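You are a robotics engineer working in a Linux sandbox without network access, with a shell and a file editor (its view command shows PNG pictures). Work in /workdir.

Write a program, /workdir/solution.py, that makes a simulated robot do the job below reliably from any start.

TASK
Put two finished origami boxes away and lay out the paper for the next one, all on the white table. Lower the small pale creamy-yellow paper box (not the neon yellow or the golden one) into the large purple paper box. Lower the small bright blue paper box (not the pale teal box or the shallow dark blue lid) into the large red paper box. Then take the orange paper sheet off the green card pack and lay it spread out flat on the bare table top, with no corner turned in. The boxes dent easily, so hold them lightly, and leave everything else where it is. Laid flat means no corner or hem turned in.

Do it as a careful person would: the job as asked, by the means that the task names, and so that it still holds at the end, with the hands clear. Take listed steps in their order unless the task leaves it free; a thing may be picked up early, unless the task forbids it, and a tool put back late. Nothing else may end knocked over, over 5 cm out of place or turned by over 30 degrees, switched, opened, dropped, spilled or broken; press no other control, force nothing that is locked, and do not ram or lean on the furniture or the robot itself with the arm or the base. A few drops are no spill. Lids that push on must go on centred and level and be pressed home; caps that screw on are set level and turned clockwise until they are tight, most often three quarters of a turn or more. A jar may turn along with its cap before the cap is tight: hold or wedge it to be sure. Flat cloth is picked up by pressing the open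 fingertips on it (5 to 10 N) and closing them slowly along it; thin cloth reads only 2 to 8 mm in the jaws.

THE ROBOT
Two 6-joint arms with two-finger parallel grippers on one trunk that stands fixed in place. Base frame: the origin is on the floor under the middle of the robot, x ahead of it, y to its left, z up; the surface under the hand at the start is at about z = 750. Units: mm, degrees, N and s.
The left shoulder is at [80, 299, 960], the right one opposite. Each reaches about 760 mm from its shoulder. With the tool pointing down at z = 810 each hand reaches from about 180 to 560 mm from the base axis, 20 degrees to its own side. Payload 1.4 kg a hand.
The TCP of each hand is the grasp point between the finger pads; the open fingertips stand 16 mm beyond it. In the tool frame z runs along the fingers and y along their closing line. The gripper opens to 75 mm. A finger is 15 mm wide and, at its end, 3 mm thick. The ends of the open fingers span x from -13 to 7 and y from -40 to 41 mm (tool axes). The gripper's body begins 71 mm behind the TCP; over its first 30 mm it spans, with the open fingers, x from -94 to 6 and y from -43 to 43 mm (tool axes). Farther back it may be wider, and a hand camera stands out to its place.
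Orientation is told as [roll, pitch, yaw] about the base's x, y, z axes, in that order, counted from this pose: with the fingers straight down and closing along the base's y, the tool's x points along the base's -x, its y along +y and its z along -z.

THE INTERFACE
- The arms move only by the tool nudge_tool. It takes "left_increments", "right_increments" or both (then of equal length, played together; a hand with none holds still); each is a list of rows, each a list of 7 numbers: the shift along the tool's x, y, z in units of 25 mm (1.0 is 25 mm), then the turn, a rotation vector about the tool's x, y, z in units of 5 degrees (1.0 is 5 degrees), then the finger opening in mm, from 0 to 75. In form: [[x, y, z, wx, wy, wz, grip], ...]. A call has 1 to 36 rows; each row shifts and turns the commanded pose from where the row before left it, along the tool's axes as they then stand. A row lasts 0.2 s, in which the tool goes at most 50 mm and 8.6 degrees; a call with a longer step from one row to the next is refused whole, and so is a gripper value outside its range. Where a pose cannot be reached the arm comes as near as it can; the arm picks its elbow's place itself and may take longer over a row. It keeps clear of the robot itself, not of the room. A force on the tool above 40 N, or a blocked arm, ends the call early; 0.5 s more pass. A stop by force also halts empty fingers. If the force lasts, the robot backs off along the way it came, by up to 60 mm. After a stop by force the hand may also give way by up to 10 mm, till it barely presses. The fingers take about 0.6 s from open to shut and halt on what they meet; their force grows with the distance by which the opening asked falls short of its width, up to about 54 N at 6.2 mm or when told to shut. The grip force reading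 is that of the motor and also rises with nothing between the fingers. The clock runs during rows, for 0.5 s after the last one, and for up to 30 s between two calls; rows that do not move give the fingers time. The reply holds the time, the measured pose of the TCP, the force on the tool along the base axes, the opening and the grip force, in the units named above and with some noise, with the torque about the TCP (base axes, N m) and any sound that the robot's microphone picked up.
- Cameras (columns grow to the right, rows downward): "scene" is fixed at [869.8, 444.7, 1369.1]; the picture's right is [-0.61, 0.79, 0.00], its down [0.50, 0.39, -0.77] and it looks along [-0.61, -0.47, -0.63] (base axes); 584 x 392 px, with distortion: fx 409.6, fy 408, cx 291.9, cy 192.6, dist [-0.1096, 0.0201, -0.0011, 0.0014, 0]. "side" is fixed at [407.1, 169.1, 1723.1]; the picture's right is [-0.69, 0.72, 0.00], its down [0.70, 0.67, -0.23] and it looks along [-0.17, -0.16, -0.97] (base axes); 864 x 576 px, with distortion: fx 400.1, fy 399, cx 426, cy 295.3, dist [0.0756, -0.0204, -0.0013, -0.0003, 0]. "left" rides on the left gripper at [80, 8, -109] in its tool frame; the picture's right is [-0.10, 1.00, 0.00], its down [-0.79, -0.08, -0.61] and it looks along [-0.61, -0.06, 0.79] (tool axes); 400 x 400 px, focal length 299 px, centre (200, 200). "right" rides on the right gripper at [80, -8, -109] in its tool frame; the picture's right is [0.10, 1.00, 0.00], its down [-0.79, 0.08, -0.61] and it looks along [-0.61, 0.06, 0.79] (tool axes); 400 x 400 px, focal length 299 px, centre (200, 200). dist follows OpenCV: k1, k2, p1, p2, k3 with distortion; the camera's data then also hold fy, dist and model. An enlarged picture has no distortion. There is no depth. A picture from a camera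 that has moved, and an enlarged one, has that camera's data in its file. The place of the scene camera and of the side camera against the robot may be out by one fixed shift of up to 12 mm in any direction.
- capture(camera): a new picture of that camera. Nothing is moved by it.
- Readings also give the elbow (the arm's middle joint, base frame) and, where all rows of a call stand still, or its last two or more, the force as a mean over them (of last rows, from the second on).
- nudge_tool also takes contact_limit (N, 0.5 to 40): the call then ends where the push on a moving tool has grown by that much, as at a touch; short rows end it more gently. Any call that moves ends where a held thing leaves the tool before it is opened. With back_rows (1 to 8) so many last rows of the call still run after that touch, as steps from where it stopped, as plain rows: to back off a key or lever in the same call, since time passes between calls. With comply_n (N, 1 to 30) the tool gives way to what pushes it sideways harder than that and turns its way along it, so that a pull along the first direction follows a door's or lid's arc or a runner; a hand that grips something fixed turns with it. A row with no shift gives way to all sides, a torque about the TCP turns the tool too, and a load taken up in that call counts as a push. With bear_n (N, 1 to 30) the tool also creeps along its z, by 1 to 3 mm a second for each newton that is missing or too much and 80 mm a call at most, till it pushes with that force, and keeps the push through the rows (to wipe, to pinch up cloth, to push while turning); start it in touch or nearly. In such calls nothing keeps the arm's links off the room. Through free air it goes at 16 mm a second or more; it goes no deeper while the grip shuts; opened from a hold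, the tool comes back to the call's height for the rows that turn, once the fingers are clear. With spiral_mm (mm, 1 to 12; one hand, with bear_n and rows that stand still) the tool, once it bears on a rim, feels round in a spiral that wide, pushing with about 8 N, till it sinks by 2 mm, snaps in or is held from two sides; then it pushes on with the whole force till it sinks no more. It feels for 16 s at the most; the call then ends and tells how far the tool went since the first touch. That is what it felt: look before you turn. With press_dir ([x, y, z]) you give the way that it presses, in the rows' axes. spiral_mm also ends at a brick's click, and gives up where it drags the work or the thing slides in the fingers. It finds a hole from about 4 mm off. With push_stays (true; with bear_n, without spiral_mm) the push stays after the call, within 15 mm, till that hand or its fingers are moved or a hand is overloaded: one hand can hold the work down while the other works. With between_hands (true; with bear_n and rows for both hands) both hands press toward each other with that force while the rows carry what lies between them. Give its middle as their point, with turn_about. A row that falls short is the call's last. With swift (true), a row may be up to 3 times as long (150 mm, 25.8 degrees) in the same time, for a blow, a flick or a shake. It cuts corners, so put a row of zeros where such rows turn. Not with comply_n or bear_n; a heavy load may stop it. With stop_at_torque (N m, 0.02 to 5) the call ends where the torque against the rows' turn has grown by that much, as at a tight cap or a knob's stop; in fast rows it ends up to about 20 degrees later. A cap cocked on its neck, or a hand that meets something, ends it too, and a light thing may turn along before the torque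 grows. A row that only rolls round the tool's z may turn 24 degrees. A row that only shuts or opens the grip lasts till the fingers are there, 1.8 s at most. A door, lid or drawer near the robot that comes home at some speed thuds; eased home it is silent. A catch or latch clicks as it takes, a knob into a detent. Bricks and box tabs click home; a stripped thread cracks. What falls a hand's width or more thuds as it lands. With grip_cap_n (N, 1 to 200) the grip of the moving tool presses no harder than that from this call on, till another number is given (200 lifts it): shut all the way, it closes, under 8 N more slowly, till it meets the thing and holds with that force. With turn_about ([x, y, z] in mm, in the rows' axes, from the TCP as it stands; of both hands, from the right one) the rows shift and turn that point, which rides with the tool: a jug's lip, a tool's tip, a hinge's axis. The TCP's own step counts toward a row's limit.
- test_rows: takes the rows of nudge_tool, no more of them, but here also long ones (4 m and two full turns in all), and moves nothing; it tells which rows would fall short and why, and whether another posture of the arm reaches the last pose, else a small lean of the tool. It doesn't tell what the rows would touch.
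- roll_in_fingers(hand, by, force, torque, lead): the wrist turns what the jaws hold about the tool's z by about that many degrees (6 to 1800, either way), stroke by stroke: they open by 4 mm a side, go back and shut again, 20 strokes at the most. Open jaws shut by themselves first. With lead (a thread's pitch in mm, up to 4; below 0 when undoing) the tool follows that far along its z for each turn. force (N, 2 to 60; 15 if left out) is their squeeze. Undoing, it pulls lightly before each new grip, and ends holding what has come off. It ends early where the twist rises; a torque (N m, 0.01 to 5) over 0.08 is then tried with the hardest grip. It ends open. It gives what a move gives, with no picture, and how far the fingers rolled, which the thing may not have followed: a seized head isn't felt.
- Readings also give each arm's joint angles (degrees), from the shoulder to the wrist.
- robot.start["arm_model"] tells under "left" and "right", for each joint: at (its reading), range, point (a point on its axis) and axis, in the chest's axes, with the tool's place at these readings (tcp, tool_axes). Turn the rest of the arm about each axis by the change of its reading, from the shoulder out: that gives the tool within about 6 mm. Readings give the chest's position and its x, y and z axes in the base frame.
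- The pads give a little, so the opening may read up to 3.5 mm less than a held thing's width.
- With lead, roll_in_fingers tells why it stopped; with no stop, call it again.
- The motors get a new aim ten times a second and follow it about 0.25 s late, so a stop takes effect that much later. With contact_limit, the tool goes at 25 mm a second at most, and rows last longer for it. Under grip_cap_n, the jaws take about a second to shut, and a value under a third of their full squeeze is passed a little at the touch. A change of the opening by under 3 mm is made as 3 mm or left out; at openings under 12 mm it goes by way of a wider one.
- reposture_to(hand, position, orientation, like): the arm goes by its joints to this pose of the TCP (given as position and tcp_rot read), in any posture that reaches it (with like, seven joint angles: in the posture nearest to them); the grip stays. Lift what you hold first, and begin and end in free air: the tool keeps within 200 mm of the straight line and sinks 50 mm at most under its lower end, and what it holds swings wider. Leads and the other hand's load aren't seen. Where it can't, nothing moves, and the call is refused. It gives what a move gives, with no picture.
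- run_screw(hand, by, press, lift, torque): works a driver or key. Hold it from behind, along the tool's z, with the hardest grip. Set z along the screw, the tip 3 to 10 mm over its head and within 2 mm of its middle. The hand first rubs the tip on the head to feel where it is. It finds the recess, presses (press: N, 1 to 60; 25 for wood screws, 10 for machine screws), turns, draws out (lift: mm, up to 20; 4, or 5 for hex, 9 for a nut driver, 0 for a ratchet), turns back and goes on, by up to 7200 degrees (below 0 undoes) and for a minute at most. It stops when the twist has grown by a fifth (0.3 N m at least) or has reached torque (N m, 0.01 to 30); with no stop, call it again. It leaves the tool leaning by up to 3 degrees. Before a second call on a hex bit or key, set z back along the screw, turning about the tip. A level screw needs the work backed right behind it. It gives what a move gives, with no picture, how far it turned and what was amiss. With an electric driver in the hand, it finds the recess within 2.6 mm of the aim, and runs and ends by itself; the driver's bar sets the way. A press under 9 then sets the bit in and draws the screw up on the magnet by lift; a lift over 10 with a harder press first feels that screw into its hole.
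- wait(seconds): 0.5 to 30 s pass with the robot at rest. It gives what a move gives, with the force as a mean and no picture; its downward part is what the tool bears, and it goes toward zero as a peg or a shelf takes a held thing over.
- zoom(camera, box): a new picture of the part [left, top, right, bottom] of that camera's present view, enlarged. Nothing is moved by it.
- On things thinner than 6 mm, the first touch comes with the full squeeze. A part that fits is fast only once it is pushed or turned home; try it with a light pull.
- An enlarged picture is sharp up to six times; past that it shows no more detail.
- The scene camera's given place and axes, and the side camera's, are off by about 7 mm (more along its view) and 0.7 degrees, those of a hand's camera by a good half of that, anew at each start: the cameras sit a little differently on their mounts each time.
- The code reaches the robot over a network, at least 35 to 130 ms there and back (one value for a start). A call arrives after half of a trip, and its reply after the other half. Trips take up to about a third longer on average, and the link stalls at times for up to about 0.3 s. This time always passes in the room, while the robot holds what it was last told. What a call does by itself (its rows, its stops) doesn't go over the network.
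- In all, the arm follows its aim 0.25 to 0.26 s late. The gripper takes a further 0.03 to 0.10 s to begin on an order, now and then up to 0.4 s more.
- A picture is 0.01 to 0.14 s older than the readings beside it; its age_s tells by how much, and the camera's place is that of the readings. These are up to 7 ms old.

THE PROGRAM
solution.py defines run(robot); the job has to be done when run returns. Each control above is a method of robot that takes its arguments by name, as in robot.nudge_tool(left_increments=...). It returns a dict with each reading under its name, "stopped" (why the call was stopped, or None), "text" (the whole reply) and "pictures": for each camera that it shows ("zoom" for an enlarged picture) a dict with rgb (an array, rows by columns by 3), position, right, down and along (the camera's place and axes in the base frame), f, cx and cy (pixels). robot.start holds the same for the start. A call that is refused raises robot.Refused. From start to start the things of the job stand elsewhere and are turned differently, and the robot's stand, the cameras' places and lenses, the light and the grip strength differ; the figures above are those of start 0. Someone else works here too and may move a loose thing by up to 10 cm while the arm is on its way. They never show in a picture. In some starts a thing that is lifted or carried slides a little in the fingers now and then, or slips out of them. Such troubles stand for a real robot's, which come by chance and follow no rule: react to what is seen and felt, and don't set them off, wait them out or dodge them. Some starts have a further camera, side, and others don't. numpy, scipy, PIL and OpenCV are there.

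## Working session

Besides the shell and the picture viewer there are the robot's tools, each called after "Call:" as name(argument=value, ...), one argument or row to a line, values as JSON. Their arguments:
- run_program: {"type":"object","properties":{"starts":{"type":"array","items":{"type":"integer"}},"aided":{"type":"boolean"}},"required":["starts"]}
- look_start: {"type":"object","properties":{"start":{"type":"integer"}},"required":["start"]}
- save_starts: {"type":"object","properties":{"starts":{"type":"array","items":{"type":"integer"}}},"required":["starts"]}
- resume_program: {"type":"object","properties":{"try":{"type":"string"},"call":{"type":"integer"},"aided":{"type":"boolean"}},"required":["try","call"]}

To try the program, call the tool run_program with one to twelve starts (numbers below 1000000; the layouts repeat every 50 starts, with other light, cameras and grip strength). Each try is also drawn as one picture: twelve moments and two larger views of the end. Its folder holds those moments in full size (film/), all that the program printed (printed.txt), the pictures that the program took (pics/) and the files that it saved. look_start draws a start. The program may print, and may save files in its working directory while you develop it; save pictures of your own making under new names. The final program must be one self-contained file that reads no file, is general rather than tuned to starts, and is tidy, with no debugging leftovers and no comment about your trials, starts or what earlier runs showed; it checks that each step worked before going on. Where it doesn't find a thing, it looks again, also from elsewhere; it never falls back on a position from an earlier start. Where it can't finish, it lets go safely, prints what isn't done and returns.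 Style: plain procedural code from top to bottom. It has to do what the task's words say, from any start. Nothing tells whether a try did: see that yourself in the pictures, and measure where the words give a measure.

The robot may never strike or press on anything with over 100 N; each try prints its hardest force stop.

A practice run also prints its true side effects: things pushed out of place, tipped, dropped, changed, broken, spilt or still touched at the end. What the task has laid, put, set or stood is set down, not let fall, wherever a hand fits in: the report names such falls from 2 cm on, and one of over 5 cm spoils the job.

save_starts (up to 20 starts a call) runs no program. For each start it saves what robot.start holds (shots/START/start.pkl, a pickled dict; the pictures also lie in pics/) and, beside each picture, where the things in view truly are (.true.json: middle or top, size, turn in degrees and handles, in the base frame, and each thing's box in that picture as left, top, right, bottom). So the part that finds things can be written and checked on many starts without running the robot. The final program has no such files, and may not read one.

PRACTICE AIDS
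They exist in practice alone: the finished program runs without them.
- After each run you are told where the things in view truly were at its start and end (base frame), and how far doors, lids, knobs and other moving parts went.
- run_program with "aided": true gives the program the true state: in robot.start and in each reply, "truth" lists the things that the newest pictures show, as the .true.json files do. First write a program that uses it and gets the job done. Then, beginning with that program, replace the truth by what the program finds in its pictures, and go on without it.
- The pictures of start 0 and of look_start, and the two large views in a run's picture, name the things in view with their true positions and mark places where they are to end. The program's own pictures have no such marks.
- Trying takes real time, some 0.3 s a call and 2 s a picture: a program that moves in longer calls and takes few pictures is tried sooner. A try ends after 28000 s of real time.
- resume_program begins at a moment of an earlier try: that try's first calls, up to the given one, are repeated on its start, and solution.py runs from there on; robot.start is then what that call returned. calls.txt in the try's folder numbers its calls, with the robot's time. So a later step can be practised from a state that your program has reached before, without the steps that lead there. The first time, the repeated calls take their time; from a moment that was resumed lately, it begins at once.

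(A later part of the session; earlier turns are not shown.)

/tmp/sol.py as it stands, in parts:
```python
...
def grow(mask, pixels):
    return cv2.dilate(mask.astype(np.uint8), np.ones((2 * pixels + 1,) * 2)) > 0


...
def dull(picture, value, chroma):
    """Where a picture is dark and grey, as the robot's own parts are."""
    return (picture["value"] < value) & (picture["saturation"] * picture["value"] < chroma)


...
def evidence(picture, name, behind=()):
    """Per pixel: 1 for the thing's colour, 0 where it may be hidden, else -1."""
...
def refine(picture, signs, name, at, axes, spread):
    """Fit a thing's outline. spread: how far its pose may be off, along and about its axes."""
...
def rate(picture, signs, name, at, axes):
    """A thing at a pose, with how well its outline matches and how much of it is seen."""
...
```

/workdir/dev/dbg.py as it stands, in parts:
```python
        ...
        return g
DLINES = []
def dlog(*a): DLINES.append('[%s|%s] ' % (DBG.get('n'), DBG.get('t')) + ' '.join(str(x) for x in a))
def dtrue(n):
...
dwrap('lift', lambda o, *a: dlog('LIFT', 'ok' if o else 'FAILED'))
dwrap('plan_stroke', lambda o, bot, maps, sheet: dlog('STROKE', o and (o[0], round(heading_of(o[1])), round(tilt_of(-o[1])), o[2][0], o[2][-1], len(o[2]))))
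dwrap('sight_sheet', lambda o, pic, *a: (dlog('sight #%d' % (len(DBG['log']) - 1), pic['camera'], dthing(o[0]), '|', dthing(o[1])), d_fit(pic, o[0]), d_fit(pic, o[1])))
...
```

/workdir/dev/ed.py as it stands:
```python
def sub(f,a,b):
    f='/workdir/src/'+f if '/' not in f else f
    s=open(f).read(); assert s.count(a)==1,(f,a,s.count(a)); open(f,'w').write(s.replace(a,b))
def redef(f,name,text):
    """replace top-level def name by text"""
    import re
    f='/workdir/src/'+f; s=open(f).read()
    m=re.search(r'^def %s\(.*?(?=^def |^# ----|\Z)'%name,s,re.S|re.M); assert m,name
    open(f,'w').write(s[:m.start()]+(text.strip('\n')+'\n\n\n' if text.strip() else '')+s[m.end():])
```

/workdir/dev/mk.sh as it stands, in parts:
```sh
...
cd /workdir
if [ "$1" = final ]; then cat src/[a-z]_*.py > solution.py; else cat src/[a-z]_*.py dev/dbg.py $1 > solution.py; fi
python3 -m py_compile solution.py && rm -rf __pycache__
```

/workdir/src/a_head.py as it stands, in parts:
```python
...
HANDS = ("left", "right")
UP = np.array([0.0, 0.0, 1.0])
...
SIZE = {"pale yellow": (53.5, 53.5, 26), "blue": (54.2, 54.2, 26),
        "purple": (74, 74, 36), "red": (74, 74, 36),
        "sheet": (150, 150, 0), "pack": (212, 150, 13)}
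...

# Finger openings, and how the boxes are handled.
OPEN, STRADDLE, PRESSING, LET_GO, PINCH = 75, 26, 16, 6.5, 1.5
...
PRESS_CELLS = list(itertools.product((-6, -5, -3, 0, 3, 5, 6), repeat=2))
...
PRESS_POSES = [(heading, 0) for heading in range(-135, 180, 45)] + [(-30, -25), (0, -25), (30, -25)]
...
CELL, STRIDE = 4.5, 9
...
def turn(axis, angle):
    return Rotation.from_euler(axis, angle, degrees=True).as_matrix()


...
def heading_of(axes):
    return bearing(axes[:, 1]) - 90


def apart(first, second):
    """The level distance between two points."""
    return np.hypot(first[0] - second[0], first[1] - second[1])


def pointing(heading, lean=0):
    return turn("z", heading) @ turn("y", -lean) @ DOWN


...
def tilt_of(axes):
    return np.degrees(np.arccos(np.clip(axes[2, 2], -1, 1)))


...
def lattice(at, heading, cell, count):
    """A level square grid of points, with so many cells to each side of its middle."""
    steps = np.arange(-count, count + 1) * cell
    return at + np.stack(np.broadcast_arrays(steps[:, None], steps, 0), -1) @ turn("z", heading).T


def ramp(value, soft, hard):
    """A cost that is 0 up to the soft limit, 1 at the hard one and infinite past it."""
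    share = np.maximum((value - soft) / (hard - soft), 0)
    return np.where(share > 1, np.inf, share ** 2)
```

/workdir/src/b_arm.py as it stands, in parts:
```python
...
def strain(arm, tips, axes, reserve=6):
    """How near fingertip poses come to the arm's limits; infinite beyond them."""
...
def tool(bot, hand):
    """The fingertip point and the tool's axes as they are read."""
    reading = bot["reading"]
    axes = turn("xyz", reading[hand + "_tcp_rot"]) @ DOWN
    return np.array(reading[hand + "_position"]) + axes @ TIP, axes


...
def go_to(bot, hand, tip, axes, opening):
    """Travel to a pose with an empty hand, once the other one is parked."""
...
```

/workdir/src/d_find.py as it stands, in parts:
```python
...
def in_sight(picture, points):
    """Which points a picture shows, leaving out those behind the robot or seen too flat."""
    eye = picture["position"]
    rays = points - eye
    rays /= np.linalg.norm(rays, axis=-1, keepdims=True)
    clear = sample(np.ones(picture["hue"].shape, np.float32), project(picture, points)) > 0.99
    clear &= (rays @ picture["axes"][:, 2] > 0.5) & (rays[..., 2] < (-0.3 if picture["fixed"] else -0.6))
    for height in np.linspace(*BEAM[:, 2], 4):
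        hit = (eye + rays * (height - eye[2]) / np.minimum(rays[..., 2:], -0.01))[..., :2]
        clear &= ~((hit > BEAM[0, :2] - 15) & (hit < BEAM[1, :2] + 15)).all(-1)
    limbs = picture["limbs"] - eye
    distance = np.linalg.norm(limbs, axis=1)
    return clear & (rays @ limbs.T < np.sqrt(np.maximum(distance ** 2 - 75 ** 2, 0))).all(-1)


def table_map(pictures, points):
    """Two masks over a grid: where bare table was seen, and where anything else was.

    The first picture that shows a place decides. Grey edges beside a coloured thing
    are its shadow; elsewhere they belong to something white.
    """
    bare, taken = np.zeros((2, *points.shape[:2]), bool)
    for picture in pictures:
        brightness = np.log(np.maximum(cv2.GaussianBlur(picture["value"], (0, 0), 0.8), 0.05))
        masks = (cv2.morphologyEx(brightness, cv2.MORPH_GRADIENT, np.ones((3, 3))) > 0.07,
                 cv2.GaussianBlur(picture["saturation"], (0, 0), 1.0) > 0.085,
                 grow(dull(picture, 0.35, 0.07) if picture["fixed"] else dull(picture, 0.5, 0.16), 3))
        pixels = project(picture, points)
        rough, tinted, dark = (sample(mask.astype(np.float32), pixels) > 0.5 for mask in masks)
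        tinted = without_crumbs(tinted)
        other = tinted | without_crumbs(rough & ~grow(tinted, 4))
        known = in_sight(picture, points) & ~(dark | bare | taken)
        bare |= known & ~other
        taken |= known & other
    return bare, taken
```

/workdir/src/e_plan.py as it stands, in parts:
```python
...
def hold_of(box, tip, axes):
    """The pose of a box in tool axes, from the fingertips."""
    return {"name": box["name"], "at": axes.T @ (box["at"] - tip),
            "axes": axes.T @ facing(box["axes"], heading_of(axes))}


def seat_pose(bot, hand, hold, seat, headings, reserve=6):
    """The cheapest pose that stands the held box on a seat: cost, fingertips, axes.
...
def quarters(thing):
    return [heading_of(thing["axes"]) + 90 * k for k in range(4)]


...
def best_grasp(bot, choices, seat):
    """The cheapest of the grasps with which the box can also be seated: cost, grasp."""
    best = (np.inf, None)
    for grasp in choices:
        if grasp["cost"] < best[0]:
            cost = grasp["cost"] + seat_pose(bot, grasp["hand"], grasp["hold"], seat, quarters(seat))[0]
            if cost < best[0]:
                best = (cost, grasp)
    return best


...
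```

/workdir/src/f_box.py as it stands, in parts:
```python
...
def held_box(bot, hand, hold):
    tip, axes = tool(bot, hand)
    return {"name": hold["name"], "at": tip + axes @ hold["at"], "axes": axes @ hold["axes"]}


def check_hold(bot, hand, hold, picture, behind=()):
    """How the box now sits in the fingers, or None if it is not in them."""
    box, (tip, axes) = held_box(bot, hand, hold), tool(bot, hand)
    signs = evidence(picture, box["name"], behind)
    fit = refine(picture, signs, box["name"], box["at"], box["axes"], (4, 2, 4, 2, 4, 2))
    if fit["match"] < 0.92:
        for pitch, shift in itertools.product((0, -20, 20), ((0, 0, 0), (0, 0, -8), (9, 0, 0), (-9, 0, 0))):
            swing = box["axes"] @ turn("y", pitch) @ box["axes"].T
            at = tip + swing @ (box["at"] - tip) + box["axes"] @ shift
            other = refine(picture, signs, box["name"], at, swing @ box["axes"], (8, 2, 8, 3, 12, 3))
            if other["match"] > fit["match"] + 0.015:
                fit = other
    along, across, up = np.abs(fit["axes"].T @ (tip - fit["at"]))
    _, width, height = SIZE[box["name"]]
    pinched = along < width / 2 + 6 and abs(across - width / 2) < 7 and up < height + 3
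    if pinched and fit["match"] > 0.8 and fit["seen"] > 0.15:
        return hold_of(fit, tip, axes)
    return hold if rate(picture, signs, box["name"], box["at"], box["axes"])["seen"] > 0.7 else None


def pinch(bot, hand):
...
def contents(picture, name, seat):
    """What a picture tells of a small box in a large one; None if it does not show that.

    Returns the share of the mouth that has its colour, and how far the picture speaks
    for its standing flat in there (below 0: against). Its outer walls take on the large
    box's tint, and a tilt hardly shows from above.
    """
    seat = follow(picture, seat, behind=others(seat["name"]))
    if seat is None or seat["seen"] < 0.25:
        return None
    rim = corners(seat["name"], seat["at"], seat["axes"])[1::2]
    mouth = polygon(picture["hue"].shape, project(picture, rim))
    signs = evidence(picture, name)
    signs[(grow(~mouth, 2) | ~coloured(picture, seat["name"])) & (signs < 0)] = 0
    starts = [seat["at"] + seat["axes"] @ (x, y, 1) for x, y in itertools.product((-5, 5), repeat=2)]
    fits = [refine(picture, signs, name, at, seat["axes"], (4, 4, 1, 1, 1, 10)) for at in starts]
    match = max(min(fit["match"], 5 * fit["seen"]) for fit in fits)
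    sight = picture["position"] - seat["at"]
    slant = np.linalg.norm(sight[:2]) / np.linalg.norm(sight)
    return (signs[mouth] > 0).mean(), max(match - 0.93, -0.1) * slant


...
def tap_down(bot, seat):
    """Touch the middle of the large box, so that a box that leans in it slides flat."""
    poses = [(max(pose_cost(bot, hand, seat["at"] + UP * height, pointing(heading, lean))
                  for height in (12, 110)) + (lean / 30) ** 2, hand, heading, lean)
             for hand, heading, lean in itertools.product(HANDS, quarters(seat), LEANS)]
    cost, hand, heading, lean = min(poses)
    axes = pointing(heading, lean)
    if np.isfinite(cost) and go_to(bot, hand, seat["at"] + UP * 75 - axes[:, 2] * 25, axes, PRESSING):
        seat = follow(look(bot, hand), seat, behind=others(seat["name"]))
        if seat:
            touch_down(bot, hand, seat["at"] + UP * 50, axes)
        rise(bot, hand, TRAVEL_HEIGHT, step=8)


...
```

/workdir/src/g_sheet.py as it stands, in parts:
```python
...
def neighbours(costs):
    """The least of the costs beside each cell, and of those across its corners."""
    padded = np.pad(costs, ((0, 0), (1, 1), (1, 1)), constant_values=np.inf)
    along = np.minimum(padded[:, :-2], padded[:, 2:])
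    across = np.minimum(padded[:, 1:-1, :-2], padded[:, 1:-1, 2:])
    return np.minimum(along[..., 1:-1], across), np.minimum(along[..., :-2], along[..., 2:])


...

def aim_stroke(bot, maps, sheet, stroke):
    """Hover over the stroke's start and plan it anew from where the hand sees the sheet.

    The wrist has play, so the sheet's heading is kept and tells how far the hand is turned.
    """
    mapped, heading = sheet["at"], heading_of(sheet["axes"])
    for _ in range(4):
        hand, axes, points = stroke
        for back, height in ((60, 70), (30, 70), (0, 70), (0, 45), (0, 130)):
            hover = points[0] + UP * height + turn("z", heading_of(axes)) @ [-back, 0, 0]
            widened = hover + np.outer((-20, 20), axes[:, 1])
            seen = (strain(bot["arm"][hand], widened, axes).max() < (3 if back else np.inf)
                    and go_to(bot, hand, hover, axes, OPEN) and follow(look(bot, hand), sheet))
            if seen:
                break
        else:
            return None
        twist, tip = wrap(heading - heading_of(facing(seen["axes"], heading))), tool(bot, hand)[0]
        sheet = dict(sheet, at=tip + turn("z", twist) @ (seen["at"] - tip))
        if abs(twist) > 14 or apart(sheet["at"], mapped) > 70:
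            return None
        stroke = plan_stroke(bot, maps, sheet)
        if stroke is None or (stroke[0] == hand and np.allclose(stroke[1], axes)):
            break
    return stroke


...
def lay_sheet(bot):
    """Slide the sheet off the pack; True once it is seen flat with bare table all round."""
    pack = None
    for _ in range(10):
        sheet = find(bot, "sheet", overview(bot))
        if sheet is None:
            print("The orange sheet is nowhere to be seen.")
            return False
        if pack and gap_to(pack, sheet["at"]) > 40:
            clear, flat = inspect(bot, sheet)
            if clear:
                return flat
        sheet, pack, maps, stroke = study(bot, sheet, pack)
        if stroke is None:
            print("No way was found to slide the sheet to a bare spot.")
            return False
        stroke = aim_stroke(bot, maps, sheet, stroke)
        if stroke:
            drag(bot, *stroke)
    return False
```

```bash
cd /workdir && python3 - <<'E'
import sys; sys.path.insert(0,'dev')
from ed import *
redef('a_head.py','tilt_of','')
s=open('dev/dbg.py').read()
s=s.replace("DLINES = []","DLINES = []\ndef tilt_of(axes): return np.degrees(np.arccos(np.clip(axes[2, 2], -1, 1)))")
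open('dev/dbg.py','w').write(s)
sub('d_find.py','''    clear &= (rays @ picture["axes"][:, 2] > 0.5) & (rays[..., 2] < (-0.3 if picture["fixed"] else -0.6))
''','''    clear &= rays @ picture["axes"][:, 2] > 0.5
    clear &= rays[..., 2] < (-0.3 if picture["fixed"] else -0.6)
''')
sub('d_find.py','''        masks = (cv2.morphologyEx(brightness, cv2.MORPH_GRADIENT, np.ones((3, 3))) > 0.07,
                 cv2.GaussianBlur(picture["saturation"], (0, 0), 1.0) > 0.085,
                 grow(dull(picture, 0.35, 0.07) if picture["fixed"] else dull(picture, 0.5, 0.16), 3))
''','''        robot = dull(picture, 0.35, 0.07) if picture["fixed"] else dull(picture, 0.5, 0.16)
        masks = (cv2.morphologyEx(brightness, cv2.MORPH_GRADIENT, np.ones((3, 3))) > 0.07,
                 cv2.GaussianBlur(picture["saturation"], (0, 0), 1.0) > 0.085, grow(robot, 3))
''')
sub('e_plan.py','''            cost = grasp["cost"] + seat_pose(bot, grasp["hand"], grasp["hold"], seat, quarters(seat))[0]
''','''            seating = seat_pose(bot, grasp["hand"], grasp["hold"], seat, quarters(seat))[0]
            cost = grasp["cost"] + seating
''')
redef('f_box.py','check_hold','''def check_hold(bot, hand, hold, picture, behind=()):
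    """How the box now sits in the fingers, or None if it is not in them."""
    name, box, (tip, axes) = hold["name"], held_box(bot, hand, hold), tool(bot, hand)
    signs = evidence(picture, name, behind)
    fit = refine(picture, signs, name, box["at"], box["axes"], (4, 2, 4, 2, 4, 2))
    if fit["match"] < 0.92:
        slides = ((0, 0, 0), (0, 0, -8), (9, 0, 0), (-9, 0, 0))
        for pitch, slide in itertools.product((0, -20, 20), slides):
            swing = box["axes"] @ turn("y", pitch) @ box["axes"].T
            at = tip + swing @ (box["at"] - tip) + box["axes"] @ slide
            other = refine(picture, signs, name, at, swing @ box["axes"], (8, 2, 8, 3, 12, 3))
            if other["match"] > fit["match"] + 0.015:
                fit = other
    along, across, up = np.abs(fit["axes"].T @ (tip - fit["at"]))
    _, width, height = SIZE[name]
    pinched = along < width / 2 + 6 and abs(across - width / 2) < 7 and up < height + 3
    if pinched and fit["match"] > 0.8 and fit["seen"] > 0.15:
        return hold_of(fit, tip, axes)
    return hold if rate(picture, signs, name, box["at"], box["axes"])["seen"] > 0.7 else None
''')
sub('f_box.py','''    starts = [seat["at"] + seat["axes"] @ (x, y, 1) for x, y in itertools.product((-5, 5), repeat=2)]
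''','''    starts = [seat["at"] + seat["axes"] @ (x, y, 1) for x in (-5, 5) for y in (-5, 5)]
''')
sub('f_box.py','''    if np.isfinite(cost) and go_to(bot, hand, seat["at"] + UP * 75 - axes[:, 2] * 25, axes, PRESSING):
''','''    hover = seat["at"] + UP * 75 - axes[:, 2] * 25
    if np.isfinite(cost) and go_to(bot, hand, hover, axes, PRESSING):
''')
# split plan_stroke in three
redef('g_sheet.py','plan_stroke','''def pressing_costs(bot, maps, points):
    """The ways of pressing on the sheet, and what each costs with its middle at each point."""
    presses, efforts = [], []
    for hand, (heading, lean) in itertools.product(HANDS, PRESS_POSES):
        axes = pointing(heading, lean)
        reach = np.maximum(*(strain(bot["arm"][hand], points.reshape(-1, 3) + UP * lift, axes)
                             for lift in (0, 45)))
        reach = reach.reshape(points.shape[:2]) + maps["footing"]
        if lean:
            reach = np.where(maps["raised"], reach + 0.5, np.inf)
        for cell in PRESS_CELLS if np.isfinite(reach).any() else ():
            presses.append((hand, axes, cell))
            efforts.append(maps["toll"] + (np.abs(cell).max() / 6) ** 4
                           + ndimage.shift(reach, np.negative(cell), order=0, cval=np.inf))
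    return presses, np.array(efforts, np.float32)


def costs_to_go(efforts, room):
    """Spread the cost of the way from the roomy spots: while pressing, and once let go."""
    resting = (90 * ramp(room, 45, 13)).astype(np.float32)
    pressing = np.full_like(efforts, np.inf)
    for _ in range(90):
        loose = np.minimum(resting, pressing.min(0) + 25)
        straight, diagonal = neighbours(pressing)
        cheaper = efforts + np.minimum(np.minimum(straight, diagonal + 0.41 * efforts), loose)
        if np.array_equal(cheaper, pressing):
            break
        pressing = cheaper
    return pressing, loose


def plan_stroke(bot, maps, sheet):
    """The first stroke on the cheapest way to a roomy spot: hand, axes, points; or None.

    A stroke keeps one heading and one place on the sheet, and never crosses the pack's edge.
    """
    middle = len(maps["room"]) // 2
    points = lattice(sheet["at"], heading_of(sheet["axes"]), STRIDE, middle)
    presses, efforts = pressing_costs(bot, maps, points)
    if not presses:
        return None
    pressing, loose = costs_to_go(efforts, maps["room"])
    first_steps = neighbours(pressing[:, middle - 1:middle + 2, middle - 1:middle + 2])
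    opening = efforts[:, middle, middle] + np.minimum(*first_steps)[:, 1, 1]
    if np.isinf(opening.min()):
        return None
    costs, (hand, axes, cell) = pressing[opening.argmin()], presses[opening.argmin()]
    route = [(middle, middle)]
    while True:
        row, column = route[-1]
        nearby = [(row + i, column + j) for i in (0, -1, 1) for j in (0, -1, 1) if i or j]
        onward = min((place for place in nearby if min(place) >= 0 and max(place) < len(costs)),
                     key=lambda place: costs[place])
        if len(route) > 1 and loose[row, column] <= costs[onward]:
            break
        route.append(onward)
    return hand, axes, [points[row + cell[0], column + cell[1]] for row, column in route]
''')
sub('g_sheet.py','''def aim_stroke(bot, maps, sheet, stroke):
    """Hover over the stroke's start and plan it anew from where the hand sees the sheet.

    The wrist has play, so the sheet's heading is kept and tells how far the hand is turned.
    """''','''def aim_stroke(bot, maps, sheet, stroke, leeway):
    """Hover over the stroke's start and plan it anew from where the hand sees the sheet.

    The wrist has play, so the sheet's heading is kept and tells how far the hand is turned.
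    None if the sheet is farther than the leeway from its mapped place: it may have been moved.
    """''')
sub('g_sheet.py','''apart(sheet["at"], mapped) > 70:''','''apart(sheet["at"], mapped) > leeway:''')
sub('g_sheet.py','''    pack = None
    for _ in range(10):''','''    pack, last = None, None
    for _ in range(16):''')
sub('g_sheet.py','''        stroke = aim_stroke(bot, maps, sheet, stroke)
''','''        unmoved, last = last and apart(last["at"], sheet["at"]) < 20, sheet
        stroke = aim_stroke(bot, maps, sheet, stroke, 70 if unmoved else 33)
''')
sub('a_head.py','''# Finger openings, and how the boxes are handled.''','''# Finger openings, and how the boxes are handled.''')
E
cat dev/mk.sh; tail -c 200 src/b_arm.py | od -c | tail -3; sh dev/mk.sh final;  awk 'length>100{print FILENAME":"FNR": "$0}' src/*.py; sh dev/mk.sh
```

```text
#!/bin/sh
# usage: mk.sh [final | extra.py]
cd /workdir
if [ "$1" = final ]; then cat src/[a-z]_*.py > solution.py; else cat src/[a-z]_*.py dev/dbg.py $1 > solution.py; fi
python3 -m py_compile solution.py && rm -rf __pycache__
0000260   T   r   u   e  \n                   r   e   t   u   r   n    
0000300   F   a   l   s   e  \n  \n  \n
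0000310
```

Call:
run_program(
  starts=[2000,2001,2002,2003,2004,2005,2006,2007,2008,2009,2010,2011],
)

```text
start 2000: the program ran to its end; ended at 254 s after 155 calls; force stops 0; side effects: none; picture: runs/038_start2000/film.png
truly, at the start (base frame, mm): pale yellow paper box middle [602.0, 231.0, 788.0], turned -65.0 degrees; purple large paper box middle [280.0, 197.0, 768.0], turned 167.0 degrees; blue paper box middle [566.0, 233.0, 763.0], turned -64.0 degrees; red large paper box middle [437.0, 150.0, 768.0], turned -47.0 degrees; orange paper sheet middle [360.0, -80.0, 763.0], its own corners [[280.0, -10.0, 763.0], [290.0, -160.0, 763.0], [440.0, -150.0, 763.0], [430.0, 0.0, 763.0]], 100% lying open; white craft table top [490.0, 0.0, 750.0], turned -90.0 degrees; sealed card pack middle [360.0, -80.0, 756.0], turned -90.0 degrees; coat button middle [530.0, 360.0, 752.0], turned -61.0 degrees; coat button middle [505.0, 420.0, 752.0], turned -24.0 degrees; pale green paper sheet middle [570.0, 0.0, 751.0], its own corners [[498.0, 78.0, 752.0], [492.0, -72.0, 754.0], [641.0, -78.0, 750.0], [648.0, 72.0, 750.0]], 100% lying open; coat button middle [570.0, 410.0, 752.0], turned -77.0 degrees; coat button middle [490.0, 500.0, 752.0], turned -19.0 degrees; coat button middle [610.0, 360.0, 752.0], turned -3.0 degrees; coat button middle [540.0, 470.0, 752.0], turned -40.0 degrees; neon yellow paper box middle [646.0, 212.0, 763.0], turned -62.0 degrees; coat button middle [600.0, 465.0, 752.0], turned -56.0 degrees
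truly, at the end (base frame, mm): pale yellow paper box middle [274.0, 196.0, 764.0], turned 167.0 degrees; purple large paper box middle [282.0, 197.0, 768.0], turned 166.0 degrees; blue paper box middle [430.0, 154.0, 764.0], turned 44.0 degrees; red large paper box middle [437.0, 150.0, 768.0], turned -46.0 degrees; orange paper sheet middle [317.0, -304.0, 750.0], its own corners [[223.0, -255.0, 750.0], [268.0, -398.0, 750.0], [411.0, -353.0, 750.0], [366.0, -210.0, 750.0]], 100% lying open; white craft table top [490.0, 0.0, 750.0], turned -90.0 degrees; coat button middle [490.0, 500.0, 752.0], turned -19.0 degrees; coat button middle [505.0, 420.0, 752.0], turned -24.0 degrees; coat button middle [530.0, 360.0, 752.0], turned -61.0 degrees; coat button middle [540.0, 470.0, 752.0], turned -40.0 degrees; eraser middle [530.0, 560.0, 756.0], turned -70.0 degrees; coat button middle [570.0, 410.0, 752.0], turned -77.0 degrees

start 2001: the program ran to its end; ended at 214 s after 138 calls; force stops 0; side effects: none; picture: runs/038_start2001/film.png
truly, at the start (base frame, mm): pale yellow paper box middle [652.0, 231.0, 788.0], turned -65.0 degrees; purple large paper box middle [369.0, 316.0, 768.0], turned -97.0 degrees; blue paper box middle [616.0, 233.0, 763.0], turned -64.0 degrees; red large paper box middle [471.0, 191.0, 768.0], turned -146.0 degrees; orange paper sheet middle [410.0, -80.0, 763.0], its own corners [[330.0, -10.0, 763.0], [340.0, -160.0, 763.0], [490.0, -150.0, 763.0], [480.0, 0.0, 763.0]], 100% lying open; white craft table top [540.0, 0.0, 750.0], turned -90.0 degrees; sealed card pack middle [410.0, -80.0, 756.0], turned -90.0 degrees; coat button middle [555.0, 420.0, 752.0], turned -24.0 degrees; coat button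 middle [580.0, 360.0, 752.0], turned -61.0 degrees; coat button middle [540.0, 500.0, 752.0], turned -19.0 degrees; pale green paper sheet middle [620.0, 0.0, 751.0], its own corners [[548.0, 78.0, 752.0], [542.0, -72.0, 754.0], [691.0, -78.0, 750.0], [698.0, 72.0, 750.0]], 100% lying open; coat button middle [590.0, 470.0, 752.0], turned -40.0 degrees; coat button middle [620.0, 410.0, 752.0], turned -77.0 degrees
truly, at the end (base frame, mm): pale yellow paper box middle [365.0, 316.0, 764.0], turned -97.0 degrees; purple large paper box middle [368.0, 320.0, 768.0], turned -100.0 degrees; blue paper box middle [467.0, 194.0, 764.0], turned -52.0 degrees; red large paper box middle [466.0, 195.0, 768.0], turned -147.0 degrees; orange paper sheet middle [585.0, -190.0, 750.0], its own corners [[504.0, -122.0, 750.0], [517.0, -271.0, 750.0], [667.0, -258.0, 750.0], [654.0, -109.0, 750.0]], 100% lying open; white craft table top [540.0, 0.0, 750.0], turned -90.0 degrees; coat button middle [540.0, 500.0, 752.0], turned -19.0 degrees; coat button middle [555.0, 420.0, 752.0], turned -24.0 degrees

start 2002: the program ran to its end; ended at 213 s after 138 calls; force stops 0; side effects: none; picture: runs/038_start2002/film.png
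truly, at the start (base frame, mm): pale yellow paper box middle [602.0, 231.0, 788.0], turned -65.0 degrees; purple large paper box middle [384.0, 279.0, 768.0], turned 119.0 degrees; blue paper box middle [566.0, 233.0, 763.0], turned -64.0 degrees; red large paper box middle [283.0, 149.0, 768.0], turned 63.0 degrees; orange paper sheet middle [360.0, -80.0, 763.0], its own corners [[280.0, -10.0, 763.0], [290.0, -160.0, 763.0], [440.0, -150.0, 763.0], [430.0, 0.0, 763.0]], 100% lying open; white craft table top [490.0, 0.0, 750.0], turned -90.0 degrees; sealed card pack middle [360.0, -80.0, 756.0], turned -90.0 degrees; coat button middle [530.0, 360.0, 752.0], turned -61.0 degrees; coat button middle [505.0, 420.0, 752.0], turned -24.0 degrees; pale green paper sheet middle [570.0, 0.0, 751.0], its own corners [[498.0, 78.0, 752.0], [492.0, -72.0, 754.0], [641.0, -78.0, 750.0], [648.0, 72.0, 750.0]], 100% lying open; coat button middle [570.0, 410.0, 752.0], turned -77.0 degrees; coat button middle [490.0, 500.0, 752.0], turned -19.0 degrees; coat button middle [610.0, 360.0, 752.0], turned -3.0 degrees; coat button middle [540.0, 470.0, 752.0], turned -40.0 degrees; neon yellow paper box middle [646.0, 212.0, 763.0], turned -62.0 degrees; coat button middle [600.0, 465.0, 752.0], turned -56.0 degrees
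truly, at the end (base frame, mm): pale yellow paper box middle [383.0, 281.0, 764.0], turned -62.0 degrees; purple large paper box middle [380.0, 282.0, 768.0], turned 117.0 degrees; blue paper box middle [278.0, 154.0, 764.0], turned 154.0 degrees; red large paper box middle [283.0, 149.0, 768.0], turned 63.0 degrees; orange paper sheet middle [335.0, -324.0, 750.0], its own corners [[254.0, -254.0, 750.0], [266.0, -404.0, 750.0], [415.0, -393.0, 750.0], [404.0, -243.0, 750.0]], 100% lying open; white craft table top [490.0, 0.0, 750.0], turned -90.0 degrees; coat button middle [490.0, 500.0, 752.0], turned -19.0 degrees; coat button middle [505.0, 420.0, 752.0], turned -24.0 degrees; coat button middle [530.0, 360.0, 752.0], turned -61.0 degrees; coat button middle [540.0, 470.0, 752.0], turned -40.0 degrees; eraser middle [530.0, 560.0, 756.0], turned -70.0 degrees; coat button middle [570.0, 410.0, 752.0], turned -77.0 degrees

start 2003: the program ran to its end; ended at 224 s after 149 calls; force stops 0; side effects: none; picture: runs/038_start2003/film.png
truly, at the start (base frame, mm): pale yellow paper box middle [589.0, -262.0, 788.0], turned -110.0 degrees; purple large paper box middle [479.0, -173.0, 768.0], turned -62.0 degrees; blue paper box middle [565.0, -235.0, 763.0], turned -109.0 degrees; red large paper box middle [351.0, 12.0, 768.0], turned 136.0 degrees; orange paper sheet middle [198.0, -311.0, 763.0], its own corners [[191.0, -205.0, 763.0], [92.0, -319.0, 763.0], [205.0, -417.0, 763.0], [304.0, -304.0, 763.0]], 100% lying open; white craft table top [346.0, -346.0, 750.0], turned -135.0 degrees; pale green paper sheet middle [403.0, -403.0, 751.0], its own corners [[407.0, -297.0, 752.0], [297.0, -398.0, 754.0], [398.0, -509.0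, 750.0], [509.0, -407.0, 750.0]], 100% lying open; sealed card pack middle [198.0, -311.0, 756.0], turned -135.0 degrees; pale teal paper box middle [546.0, -459.0, 788.0], turned -93.0 degrees; green paper box middle [514.0, -489.0, 763.0], turned -166.0 degrees; golden yellow paper box middle [440.0, -557.0, 763.0], turned -180.0 degrees; hot pink paper box middle [571.0, -416.0, 763.0], turned -152.0 degrees; neon yellow paper box middle [606.0, -307.0, 763.0], turned -107.0 degrees; bone folder middle [194.0, -626.0, 753.0], turned -51.0 degrees; coat button middle [629.0, -120.0, 752.0], turned -106.0 degrees; coat button middle [654.0, -60.0, 752.0], turned -69.0 degrees
truly, at the end (base frame, mm): pale yellow paper box middle [481.0, -174.0, 764.0], turned -62.0 degrees; purple large paper box middle [480.0, -176.0, 768.0], turned -61.0 degrees; blue paper box middle [355.0, 13.0, 764.0], turned -45.0 degrees; red large paper box middle [354.0, 11.0, 768.0], turned 134.0 degrees; orange paper sheet middle [257.0, -505.0, 750.0], its own corners [[251.0, -399.0, 750.0], [151.0, -512.0, 750.0], [263.0, -611.0, 750.0], [363.0, -499.0, 750.0]], 100% lying open; white craft table top [346.0, -346.0, 750.0], turned -135.0 degrees; sealed card pack middle [198.0, -311.0, 756.0], turned -135.0 degrees; pale green paper sheet middle [403.0, -403.0, 751.0], its own corners [[407.0, -297.0, 752.0], [297.0, -398.0, 754.0], [398.0, -509.0, 750.0], [509.0, -407.0, 750.0]], 100% lying open; bone folder middle [194.0, -626.0, 753.0], turned -51.0 degrees; golden yellow paper box middle [440.0, -557.0, 763.0], turned -180.0 degrees; pale teal paper box middle [546.0, -459.0, 788.0], turned -93.0 degrees; green paper box middle [514.0, -489.0, 763.0], turned -166.0 degrees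; hot pink paper box middle [571.0, -416.0, 763.0], turned -152.0 degrees; rubber stamp middle [283.0, -778.0, 789.0], turned -125.0 degrees

start 2004: the program ran to its end; ended at 281 s after 179 calls; force stops 0; side effects: none; picture: runs/038_start2004/film.png
truly, at the start (base frame, mm): pale yellow paper box middle [652.0, 231.0, 788.0], turned -65.0 degrees; purple large paper box middle [389.0, 399.0, 768.0], turned -55.0 degrees; blue paper box middle [616.0, 233.0, 763.0], turned -64.0 degrees; red large paper box middle [339.0, 129.0, 768.0], turned -63.0 degrees; orange paper sheet middle [410.0, -80.0, 763.0], its own corners [[330.0, -10.0, 763.0], [340.0, -160.0, 763.0], [490.0, -150.0, 763.0], [480.0, 0.0, 763.0]], 100% lying open; white craft table top [540.0, 0.0, 750.0], turned -90.0 degrees; sealed card pack middle [410.0, -80.0, 756.0], turned -90.0 degrees; coat button middle [580.0, 360.0, 752.0], turned -61.0 degrees; coat button middle [555.0, 420.0, 752.0], turned -24.0 degrees; pale green paper sheet middle [620.0, 0.0, 751.0], its own corners [[548.0, 78.0, 752.0], [542.0, -72.0, 754.0], [691.0, -78.0, 750.0], [698.0, 72.0, 750.0]], 100% lying open; coat button middle [540.0, 500.0, 752.0], turned -19.0 degrees; coat button middle [620.0, 410.0, 752.0], turned -77.0 degrees; coat button middle [590.0, 470.0, 752.0], turned -40.0 degrees
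truly, at the end (base frame, mm): pale yellow paper box middle [386.0, 396.0, 764.0], turned -54.0 degrees; purple large paper box middle [390.0, 392.0, 768.0], turned -50.0 degrees; blue paper box middle [333.0, 131.0, 764.0], turned -61.0 degrees; red large paper box middle [335.0, 133.0, 768.0], turned -65.0 degrees; orange paper sheet middle [392.0, -321.0, 750.0], its own corners [[307.0, -258.0, 750.0], [330.0, -407.0, 750.0], [478.0, -383.0, 750.0], [455.0, -235.0, 750.0]], 100% lying open; white craft table top [540.0, 0.0, 750.0], turned -90.0 degrees; coat button middle [540.0, 500.0, 752.0], turned -19.0 degrees; coat button middle [555.0, 420.0, 752.0], turned -24.0 degrees

start 2005: the program ran to its end; ended at 400 s after 250 calls; force stops 0; side effects: none; picture: runs/038_start2005/film.png
truly, at the start (base frame, mm): pale yellow paper box middle [624.0, -297.0, 788.0], turned -110.0 degrees; purple large paper box middle [660.0, 17.0, 768.0], turned -11.0 degrees; blue paper box middle [600.0, -271.0, 763.0], turned -109.0 degrees; red large paper box middle [455.0, -37.0, 768.0], turned -178.0 degrees; orange paper sheet middle [233.0, -346.0, 763.0], its own corners [[226.0, -241.0, 763.0], [128.0, -354.0, 763.0], [241.0, -452.0, 763.0], [339.0, -339.0, 763.0]], 100% lying open; white craft table top [382.0, -382.0, 750.0], turned -135.0 degrees; sealed card pack middle [233.0, -346.0, 756.0], turned -135.0 degrees; pale green paper sheet middle [438.0, -438.0, 751.0], its own corners [[443.0, -332.0, 752.0], [332.0, -434.0, 754.0], [434.0, -544.0, 750.0], [544.0, -443.0, 750.0]], 100% lying open; bone folder middle [230.0, -661.0, 753.0], turned -51.0 degrees; pale teal paper box middle [582.0, -494.0, 788.0], turned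 -93.0 degrees; golden yellow paper box middle [476.0, -592.0, 763.0], turned -180.0 degrees; green paper box middle [549.0, -524.0, 763.0], turned -166.0 degrees; hot pink paper box middle [606.0, -452.0, 763.0], turned -152.0 degrees; neon yellow paper box middle [642.0, -342.0, 763.0], turned -107.0 degrees
truly, at the end (base frame, mm): pale yellow paper box middle [662.0, 12.0, 764.0], turned -11.0 degrees; purple large paper box middle [660.0, 17.0, 768.0], turned -11.0 degrees; blue paper box middle [452.0, -40.0, 764.0], turned -87.0 degrees; red large paper box middle [453.0, -43.0, 768.0], turned -175.0 degrees; orange paper sheet middle [505.0, -234.0, 750.0], its own corners [[499.0, -128.0, 750.0], [399.0, -240.0, 750.0], [510.0, -340.0, 750.0], [611.0, -228.0, 750.0]], 100% lying open; white craft table top [382.0, -382.0, 750.0], turned -135.0 degrees; sealed card pack middle [233.0, -346.0, 756.0], turned -135.0 degrees; pale green paper sheet middle [438.0, -438.0, 751.0], its own corners [[443.0, -332.0, 752.0], [332.0, -434.0, 754.0], [434.0, -544.0, 750.0], [544.0, -443.0, 750.0]], 100% lying open; bone folder middle [230.0, -661.0, 753.0], turned -51.0 degrees; golden yellow paper box middle [476.0, -592.0, 763.0], turned -180.0 degrees; green paper box middle [549.0, -524.0, 763.0], turned -166.0 degrees; pale teal paper box middle [582.0, -494.0, 788.0], turned -93.0 degrees
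The left hand: stopped in row 1 (left hand): the held thing left the tool; the commanded pose is now the measured one

start 2006: the program ran to its end; ended at 242 s after 153 calls; force stops 0; side effects: none; picture: runs/038_start2006/film.png
truly, at the start (base frame, mm): pale yellow paper box middle [602.0, 181.0, 788.0], turned -65.0 degrees; purple large paper box middle [287.0, 472.0, 768.0], turned -117.0 degrees; blue paper box middle [566.0, 183.0, 763.0], turned -64.0 degrees; red large paper box middle [430.0, 295.0, 768.0], turned -171.0 degrees; orange paper sheet middle [360.0, -130.0, 763.0], its own corners [[280.0, -60.0, 763.0], [290.0, -210.0, 763.0], [440.0, -200.0, 763.0], [430.0, -50.0, 763.0]], 100% lying open; white craft table top [490.0, -50.0, 750.0], turned -90.0 degrees; sealed card pack middle [360.0, -130.0, 756.0], turned -90.0 degrees; coat button middle [505.0, 370.0, 752.0], turned -24.0 degrees; coat button middle [490.0, 450.0, 752.0], turned -19.0 degrees; coat button middle [530.0, 310.0, 752.0], turned -61.0 degrees; coat button middle [540.0, 420.0, 752.0], turned -40.0 degrees; coat button middle [570.0, 360.0, 752.0], turned -77.0 degrees; pale green paper sheet middle [570.0, -50.0, 751.0], its own corners [[498.0, 28.0, 752.0], [492.0, -122.0, 754.0], [641.0, -128.0, 750.0], [648.0, 22.0, 750.0]], 100% lying open; eraser middle [530.0, 510.0, 756.0], turned -70.0 degrees; coat button middle [610.0, 310.0, 752.0], turned -3.0 degrees; coat button middle [600.0, 415.0, 752.0], turned -56.0 degrees
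truly, at the end (base frame, mm): pale yellow paper box middle [285.0, 471.0, 764.0], turned -116.0 degrees; purple large paper box middle [287.0, 472.0, 768.0], turned -117.0 degrees; blue paper box middle [430.0, 295.0, 764.0], turned 13.0 degrees; red large paper box middle [430.0, 293.0, 768.0], turned -170.0 degrees; orange paper sheet middle [366.0, 115.0, 750.0], its own corners [[283.0, 181.0, 750.0], [300.0, 32.0, 750.0], [449.0, 49.0, 750.0], [432.0, 198.0, 750.0]], 100% lying open; white craft table top [490.0, -50.0, 750.0], turned -90.0 degrees; coat button middle [490.0, 450.0, 752.0], turned -19.0 degrees; coat button middle [505.0, 370.0, 752.0], turned -24.0 degrees; eraser middle [530.0, 510.0, 756.0], turned -70.0 degrees; coat button middle [540.0, 420.0, 752.0], turned -40.0 degrees; coat button middle [530.0, 310.0, 752.0], turned -61.0 degrees; sealed card pack middle [360.0, -130.0, 756.0], turned -90.0 degrees; coat button middle [570.0, 360.0, 752.0], turned -77.0 degrees

start 2007: the program ran to its end; ended at 239 s after 147 calls; force stops 0; side effects: none; picture: runs/038_start2007/film.png
truly, at the start (base frame, mm): pale yellow paper box middle [589.0, -262.0, 788.0], turned -110.0 degrees; purple large paper box middle [413.0, 59.0, 768.0], turned -118.0 degrees; blue paper box middle [565.0, -235.0, 763.0], turned -109.0 degrees; red large paper box middle [429.0, -103.0, 768.0], turned -64.0 degrees; orange paper sheet middle [198.0, -311.0, 763.0], its own corners [[191.0, -205.0, 763.0], [92.0, -319.0, 763.0], [205.0, -417.0, 763.0], [304.0, -304.0, 763.0]], 100% lying open; white craft table top [346.0, -346.0, 750.0], turned -135.0 degrees; sealed card pack middle [198.0, -311.0, 756.0], turned -135.0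 degrees; pale green paper sheet middle [403.0, -403.0, 751.0], its own corners [[407.0, -297.0, 752.0], [297.0, -398.0, 754.0], [398.0, -509.0, 750.0], [509.0, -407.0, 750.0]], 100% lying open; golden yellow paper box middle [440.0, -557.0, 763.0], turned -180.0 degrees; pale teal paper box middle [546.0, -459.0, 788.0], turned -93.0 degrees; green paper box middle [514.0, -489.0, 763.0], turned -166.0 degrees; hot pink paper box middle [571.0, -416.0, 763.0], turned -152.0 degrees; bone folder middle [194.0, -626.0, 753.0], turned -51.0 degrees; neon yellow paper box middle [606.0, -307.0, 763.0], turned -107.0 degrees; coat button middle [629.0, -120.0, 752.0], turned -106.0 degrees
truly, at the end (base frame, mm): pale yellow paper box middle [410.0, 59.0, 764.0], turned -117.0 degrees; purple large paper box middle [410.0, 57.0, 768.0], turned -116.0 degrees; blue paper box middle [426.0, -103.0, 764.0], turned -155.0 degrees; red large paper box middle [428.0, -102.0, 768.0], turned -64.0 degrees; orange paper sheet middle [256.0, -513.0, 750.0], its own corners [[252.0, -407.0, 750.0], [150.0, -517.0, 750.0], [260.0, -619.0, 750.0], [362.0, -509.0, 750.0]], 100% lying open; white craft table top [346.0, -346.0, 750.0], turned -135.0 degrees; sealed card pack middle [198.0, -311.0, 756.0], turned -135.0 degrees; pale green paper sheet middle [403.0, -403.0, 751.0], its own corners [[407.0, -297.0, 752.0], [297.0, -398.0, 754.0], [398.0, -509.0, 750.0], [509.0, -407.0, 750.0]], 100% lying open; bone folder middle [194.0, -626.0, 753.0], turned -51.0 degrees; golden yellow paper box middle [440.0, -557.0, 763.0], turned -180.0 degrees; green paper box middle [514.0, -489.0, 763.0], turned -166.0 degrees; pale teal paper box middle [546.0, -459.0, 788.0], turned -93.0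 degrees; hot pink paper box middle [571.0, -416.0, 763.0], turned -152.0 degrees; rubber stamp middle [283.0, -778.0, 789.0], turned -125.0 degrees
truly, parts that move: ink pad lid turns from 0 (shut) to 180 (open) degrees: 180 at the start, 180 to 180 on the way, 180 at the end

start 2008: the program ran to its end; ended at 228 s after 142 calls; force stops 0; side effects: none; picture: runs/038_start2008/film.png
truly, at the start (base frame, mm): pale yellow paper box middle [652.0, 231.0, 788.0], turned -65.0 degrees; purple large paper box middle [320.0, 408.0, 768.0], turned -7.0 degrees; blue paper box middle [616.0, 233.0, 763.0], turned -64.0 degrees; red large paper box middle [441.0, 251.0, 768.0], turned 147.0 degrees; orange paper sheet middle [410.0, -80.0, 763.0], its own corners [[330.0, -10.0, 763.0], [340.0, -160.0, 763.0], [490.0, -150.0, 763.0], [480.0, 0.0, 763.0]], 100% lying open; white craft table top [540.0, 0.0, 750.0], turned -90.0 degrees; sealed card pack middle [410.0, -80.0, 756.0], turned -90.0 degrees; coat button middle [580.0, 360.0, 752.0], turned -61.0 degrees; coat button middle [555.0, 420.0, 752.0], turned -24.0 degrees; coat button middle [540.0, 500.0, 752.0], turned -19.0 degrees; pale green paper sheet middle [620.0, 0.0, 751.0], its own corners [[548.0, 78.0, 752.0], [542.0, -72.0, 754.0], [691.0, -78.0, 750.0], [698.0, 72.0, 750.0]], 100% lying open; coat button middle [620.0, 410.0, 752.0], turned -77.0 degrees; coat button middle [590.0, 470.0, 752.0], turned -40.0 degrees; coat button middle [660.0, 360.0, 752.0], turned -3.0 degrees
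truly, at the end (base frame, mm): pale yellow paper box middle [315.0, 407.0, 764.0], turned -9.0 degrees; purple large paper box middle [313.0, 406.0, 768.0], turned -11.0 degrees; blue paper box middle [435.0, 252.0, 764.0], turned -31.0 degrees; red large paper box middle [434.0, 253.0, 768.0], turned 145.0 degrees; orange paper sheet middle [377.0, -326.0, 750.0], its own corners [[298.0, -256.0, 750.0], [307.0, -405.0, 750.0], [457.0, -396.0, 750.0], [447.0, -246.0, 750.0]], 100% lying open; white craft table top [540.0, 0.0, 750.0], turned -90.0 degrees; coat button middle [540.0, 500.0, 752.0], turned -19.0 degrees; coat button middle [555.0, 420.0, 752.0], turned -24.0 degrees

start 2009: the program ran to its end; ended at 280 s after 169 calls; force stops 0; side effects: none; picture: runs/038_start2009/film.png
truly, at the start (base frame, mm): pale yellow paper box middle [589.0, -191.0, 788.0], turned -110.0 degrees; purple large paper box middle [500.0, 60.0, 768.0], turned -38.0 degrees; blue paper box middle [565.0, -165.0, 763.0], turned -109.0 degrees; red large paper box middle [398.0, 4.0, 768.0], turned -167.0 degrees; orange paper sheet middle [198.0, -240.0, 763.0], its own corners [[191.0, -135.0, 763.0], [92.0, -248.0, 763.0], [205.0, -346.0, 763.0], [304.0, -233.0, 763.0]], 100% lying open; white craft table top [347.0, -276.0, 750.0], turned -135.0 degrees; sealed card pack middle [198.0, -240.0, 756.0], turned -135.0 degrees; pale green paper sheet middle [403.0, -332.0, 751.0], its own corners [[407.0, -226.0, 752.0], [297.0, -328.0, 754.0], [398.0, -438.0, 750.0], [509.0, -336.0, 750.0]], 100% lying open; pale teal paper box middle [546.0, -388.0, 788.0], turned -93.0 degrees; golden yellow paper box middle [440.0, -486.0, 763.0],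 turned -180.0 degrees; green paper box middle [514.0, -418.0, 763.0], turned -166.0 degrees; hot pink paper box middle [571.0, -346.0, 763.0], turned -152.0 degrees; neon yellow paper box middle [606.0, -236.0, 763.0], turned -107.0 degrees; bone folder middle [195.0, -555.0, 753.0], turned -51.0 degrees; coat button middle [629.0, -49.0, 752.0], turned -106.0 degrees; coat button middle [654.0, 11.0, 752.0], turned -69.0 degrees
truly, at the end (base frame, mm): pale yellow paper box middle [501.0, 63.0, 764.0], turned -39.0 degrees; purple large paper box middle [496.0, 61.0, 768.0], turned -39.0 degrees; blue paper box middle [425.0, 18.0, 764.0], turned -54.0 degrees; red large paper box middle [421.0, 19.0, 768.0], turned -143.0 degrees; orange paper sheet middle [476.0, -146.0, 750.0], its own corners [[465.0, -40.0, 750.0], [370.0, -157.0, 750.0], [486.0, -251.0, 750.0], [581.0, -135.0, 750.0]], 100% lying open; white craft table top [347.0, -276.0, 750.0], turned -135.0 degrees; bone folder middle [195.0, -555.0, 753.0], turned -51.0 degrees; pale green paper sheet middle [403.0, -332.0, 751.0], its own corners [[407.0, -226.0, 752.0], [297.0, -328.0, 754.0], [398.0, -438.0, 750.0], [509.0, -336.0, 750.0]], 100% lying open; golden yellow paper box middle [440.0, -486.0, 763.0], turned -180.0 degrees; sealed card pack middle [198.0, -240.0, 756.0], turned -135.0 degrees; rubber stamp middle [283.0, -707.0, 789.0], turned -125.0 degrees; green paper box middle [514.0, -418.0, 763.0], turned -166.0 degrees; pale teal paper box middle [546.0, -388.0, 788.0], turned -93.0 degrees; glue stick cap middle [382.0, -778.0, 830.0], turned -135.0 degrees; hot pink paper box middle [571.0, -346.0, 763.0], turned -152.0 degrees; dark blue paper lid middle [495.0, -665.0, 759.0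], turned -123.0 degrees

start 2010: the program ran to its end; ended at 249 s after 153 calls; force stops 0; side effects: none; picture: runs/038_start2010/film.png
truly, at the start (base frame, mm): pale yellow paper box middle [652.0, 231.0, 788.0], turned -65.0 degrees; purple large paper box middle [458.0, 547.0, 768.0], turned 65.0 degrees; blue paper box middle [616.0, 233.0, 763.0], turned -64.0 degrees; red large paper box middle [335.0, 397.0, 768.0], turned 108.0 degrees; orange paper sheet middle [410.0, -80.0, 763.0], its own corners [[330.0, -10.0, 763.0], [340.0, -160.0, 763.0], [490.0, -150.0, 763.0], [480.0, 0.0, 763.0]], 100% lying open; white craft table top [540.0, 0.0, 750.0], turned -90.0 degrees; sealed card pack middle [410.0, -80.0, 756.0], turned -90.0 degrees; coat button middle [555.0, 420.0, 752.0], turned -24.0 degrees; coat button middle [580.0, 360.0, 752.0], turned -61.0 degrees; coat button middle [540.0, 500.0, 752.0], turned -19.0 degrees; pale green paper sheet middle [620.0, 0.0, 751.0], its own corners [[548.0, 78.0, 752.0], [542.0, -72.0, 754.0], [691.0, -78.0, 750.0], [698.0, 72.0, 750.0]], 100% lying open; coat button middle [590.0, 470.0, 752.0], turned -40.0 degrees; coat button middle [620.0, 410.0, 752.0], turned -77.0 degrees
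truly, at the end (base frame, mm): pale yellow paper box middle [460.0, 546.0, 764.0], turned -25.0 degrees; purple large paper box middle [456.0, 547.0, 768.0], turned 64.0 degrees; blue paper box middle [337.0, 399.0, 764.0], turned 20.0 degrees; red large paper box middle [335.0, 396.0, 768.0], turned 109.0 degrees; orange paper sheet middle [369.0, 144.0, 750.0], its own corners [[288.0, 213.0, 750.0], [301.0, 63.0, 750.0], [450.0, 76.0, 750.0], [437.0, 226.0, 750.0]], 100% lying open; white craft table top [540.0, 0.0, 750.0], turned -90.0 degrees; coat button middle [540.0, 500.0, 752.0], turned -19.0 degrees; coat button middle [555.0, 420.0, 752.0], turned -24.0 degrees; coat button middle [580.0, 360.0, 752.0], turned -61.0 degrees; coat button middle [590.0, 470.0, 752.0], turned -40.0 degrees

start 2011: the program ran to its end; ended at 252 s after 160 calls; force stops 0; side effects: none; picture: runs/038_start2011/film.png
truly, at the start (base frame, mm): pale yellow paper box middle [554.0, -297.0, 788.0], turned -110.0 degrees; purple large paper box middle [395.0, -115.0, 768.0], turned 154.0 degrees; blue paper box middle [530.0, -271.0, 763.0], turned -109.0 degrees; red large paper box middle [218.0, -150.0, 768.0], turned -41.0 degrees; orange paper sheet middle [163.0, -346.0, 763.0], its own corners [[155.0, -241.0, 763.0], [57.0, -354.0, 763.0], [170.0, -452.0, 763.0], [268.0, -339.0, 763.0]], 100% lying open; white craft table top [311.0, -382.0, 750.0], turned -135.0 degrees; pale green paper sheet middle [367.0, -438.0, 751.0], its own corners [[372.0, -332.0, 752.0], [262.0, -434.0, 754.0], [363.0, -544.0, 750.0], [473.0, -443.0, 750.0]], 100% lying open; sealed card pack middle [163.0, -346.0, 756.0], turned -135.0 degrees; pale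 teal paper box middle [511.0, -494.0, 788.0], turned -93.0 degrees; green paper box middle [478.0, -524.0, 763.0], turned -166.0 degrees; golden yellow paper box middle [405.0, -592.0, 763.0], turned -180.0 degrees; hot pink paper box middle [536.0, -452.0, 763.0], turned -152.0 degrees; neon yellow paper box middle [571.0, -342.0, 763.0], turned -107.0 degrees; bone folder middle [159.0, -661.0, 753.0], turned -51.0 degrees; coat button middle [594.0, -156.0, 752.0], turned -106.0 degrees; coat button middle [619.0, -95.0, 752.0], turned -69.0 degrees
truly, at the end (base frame, mm): pale yellow paper box middle [390.0, -116.0, 764.0], turned -26.0 degrees; purple large paper box middle [395.0, -115.0, 768.0], turned 154.0 degrees; blue paper box middle [216.0, -151.0, 764.0], turned -42.0 degrees; red large paper box middle [219.0, -150.0, 768.0], turned -41.0 degrees; orange paper sheet middle [227.0, -543.0, 750.0], its own corners [[225.0, -437.0, 750.0], [121.0, -545.0, 750.0], [229.0, -649.0, 750.0], [333.0, -540.0, 750.0]], 100% lying open; white craft table top [311.0, -382.0, 750.0], turned -135.0 degrees; sealed card pack middle [163.0, -347.0, 756.0], turned -135.0 degrees; pale green paper sheet middle [367.0, -438.0, 751.0], its own corners [[372.0, -332.0, 752.0], [262.0, -434.0, 754.0], [363.0, -544.0, 750.0], [473.0, -443.0, 750.0]], 100% lying open; golden yellow paper box middle [405.0, -592.0, 763.0], turned -180.0 degrees; bone folder middle [159.0, -661.0, 753.0], turned -51.0 degrees; pale teal paper box middle [511.0, -494.0, 788.0], turned -93.0 degrees; green paper box middle [478.0, -524.0, 763.0], turned -166.0 degrees; hot pink paper box middle [536.0, -452.0, 763.0], turned -152.0 degrees
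```

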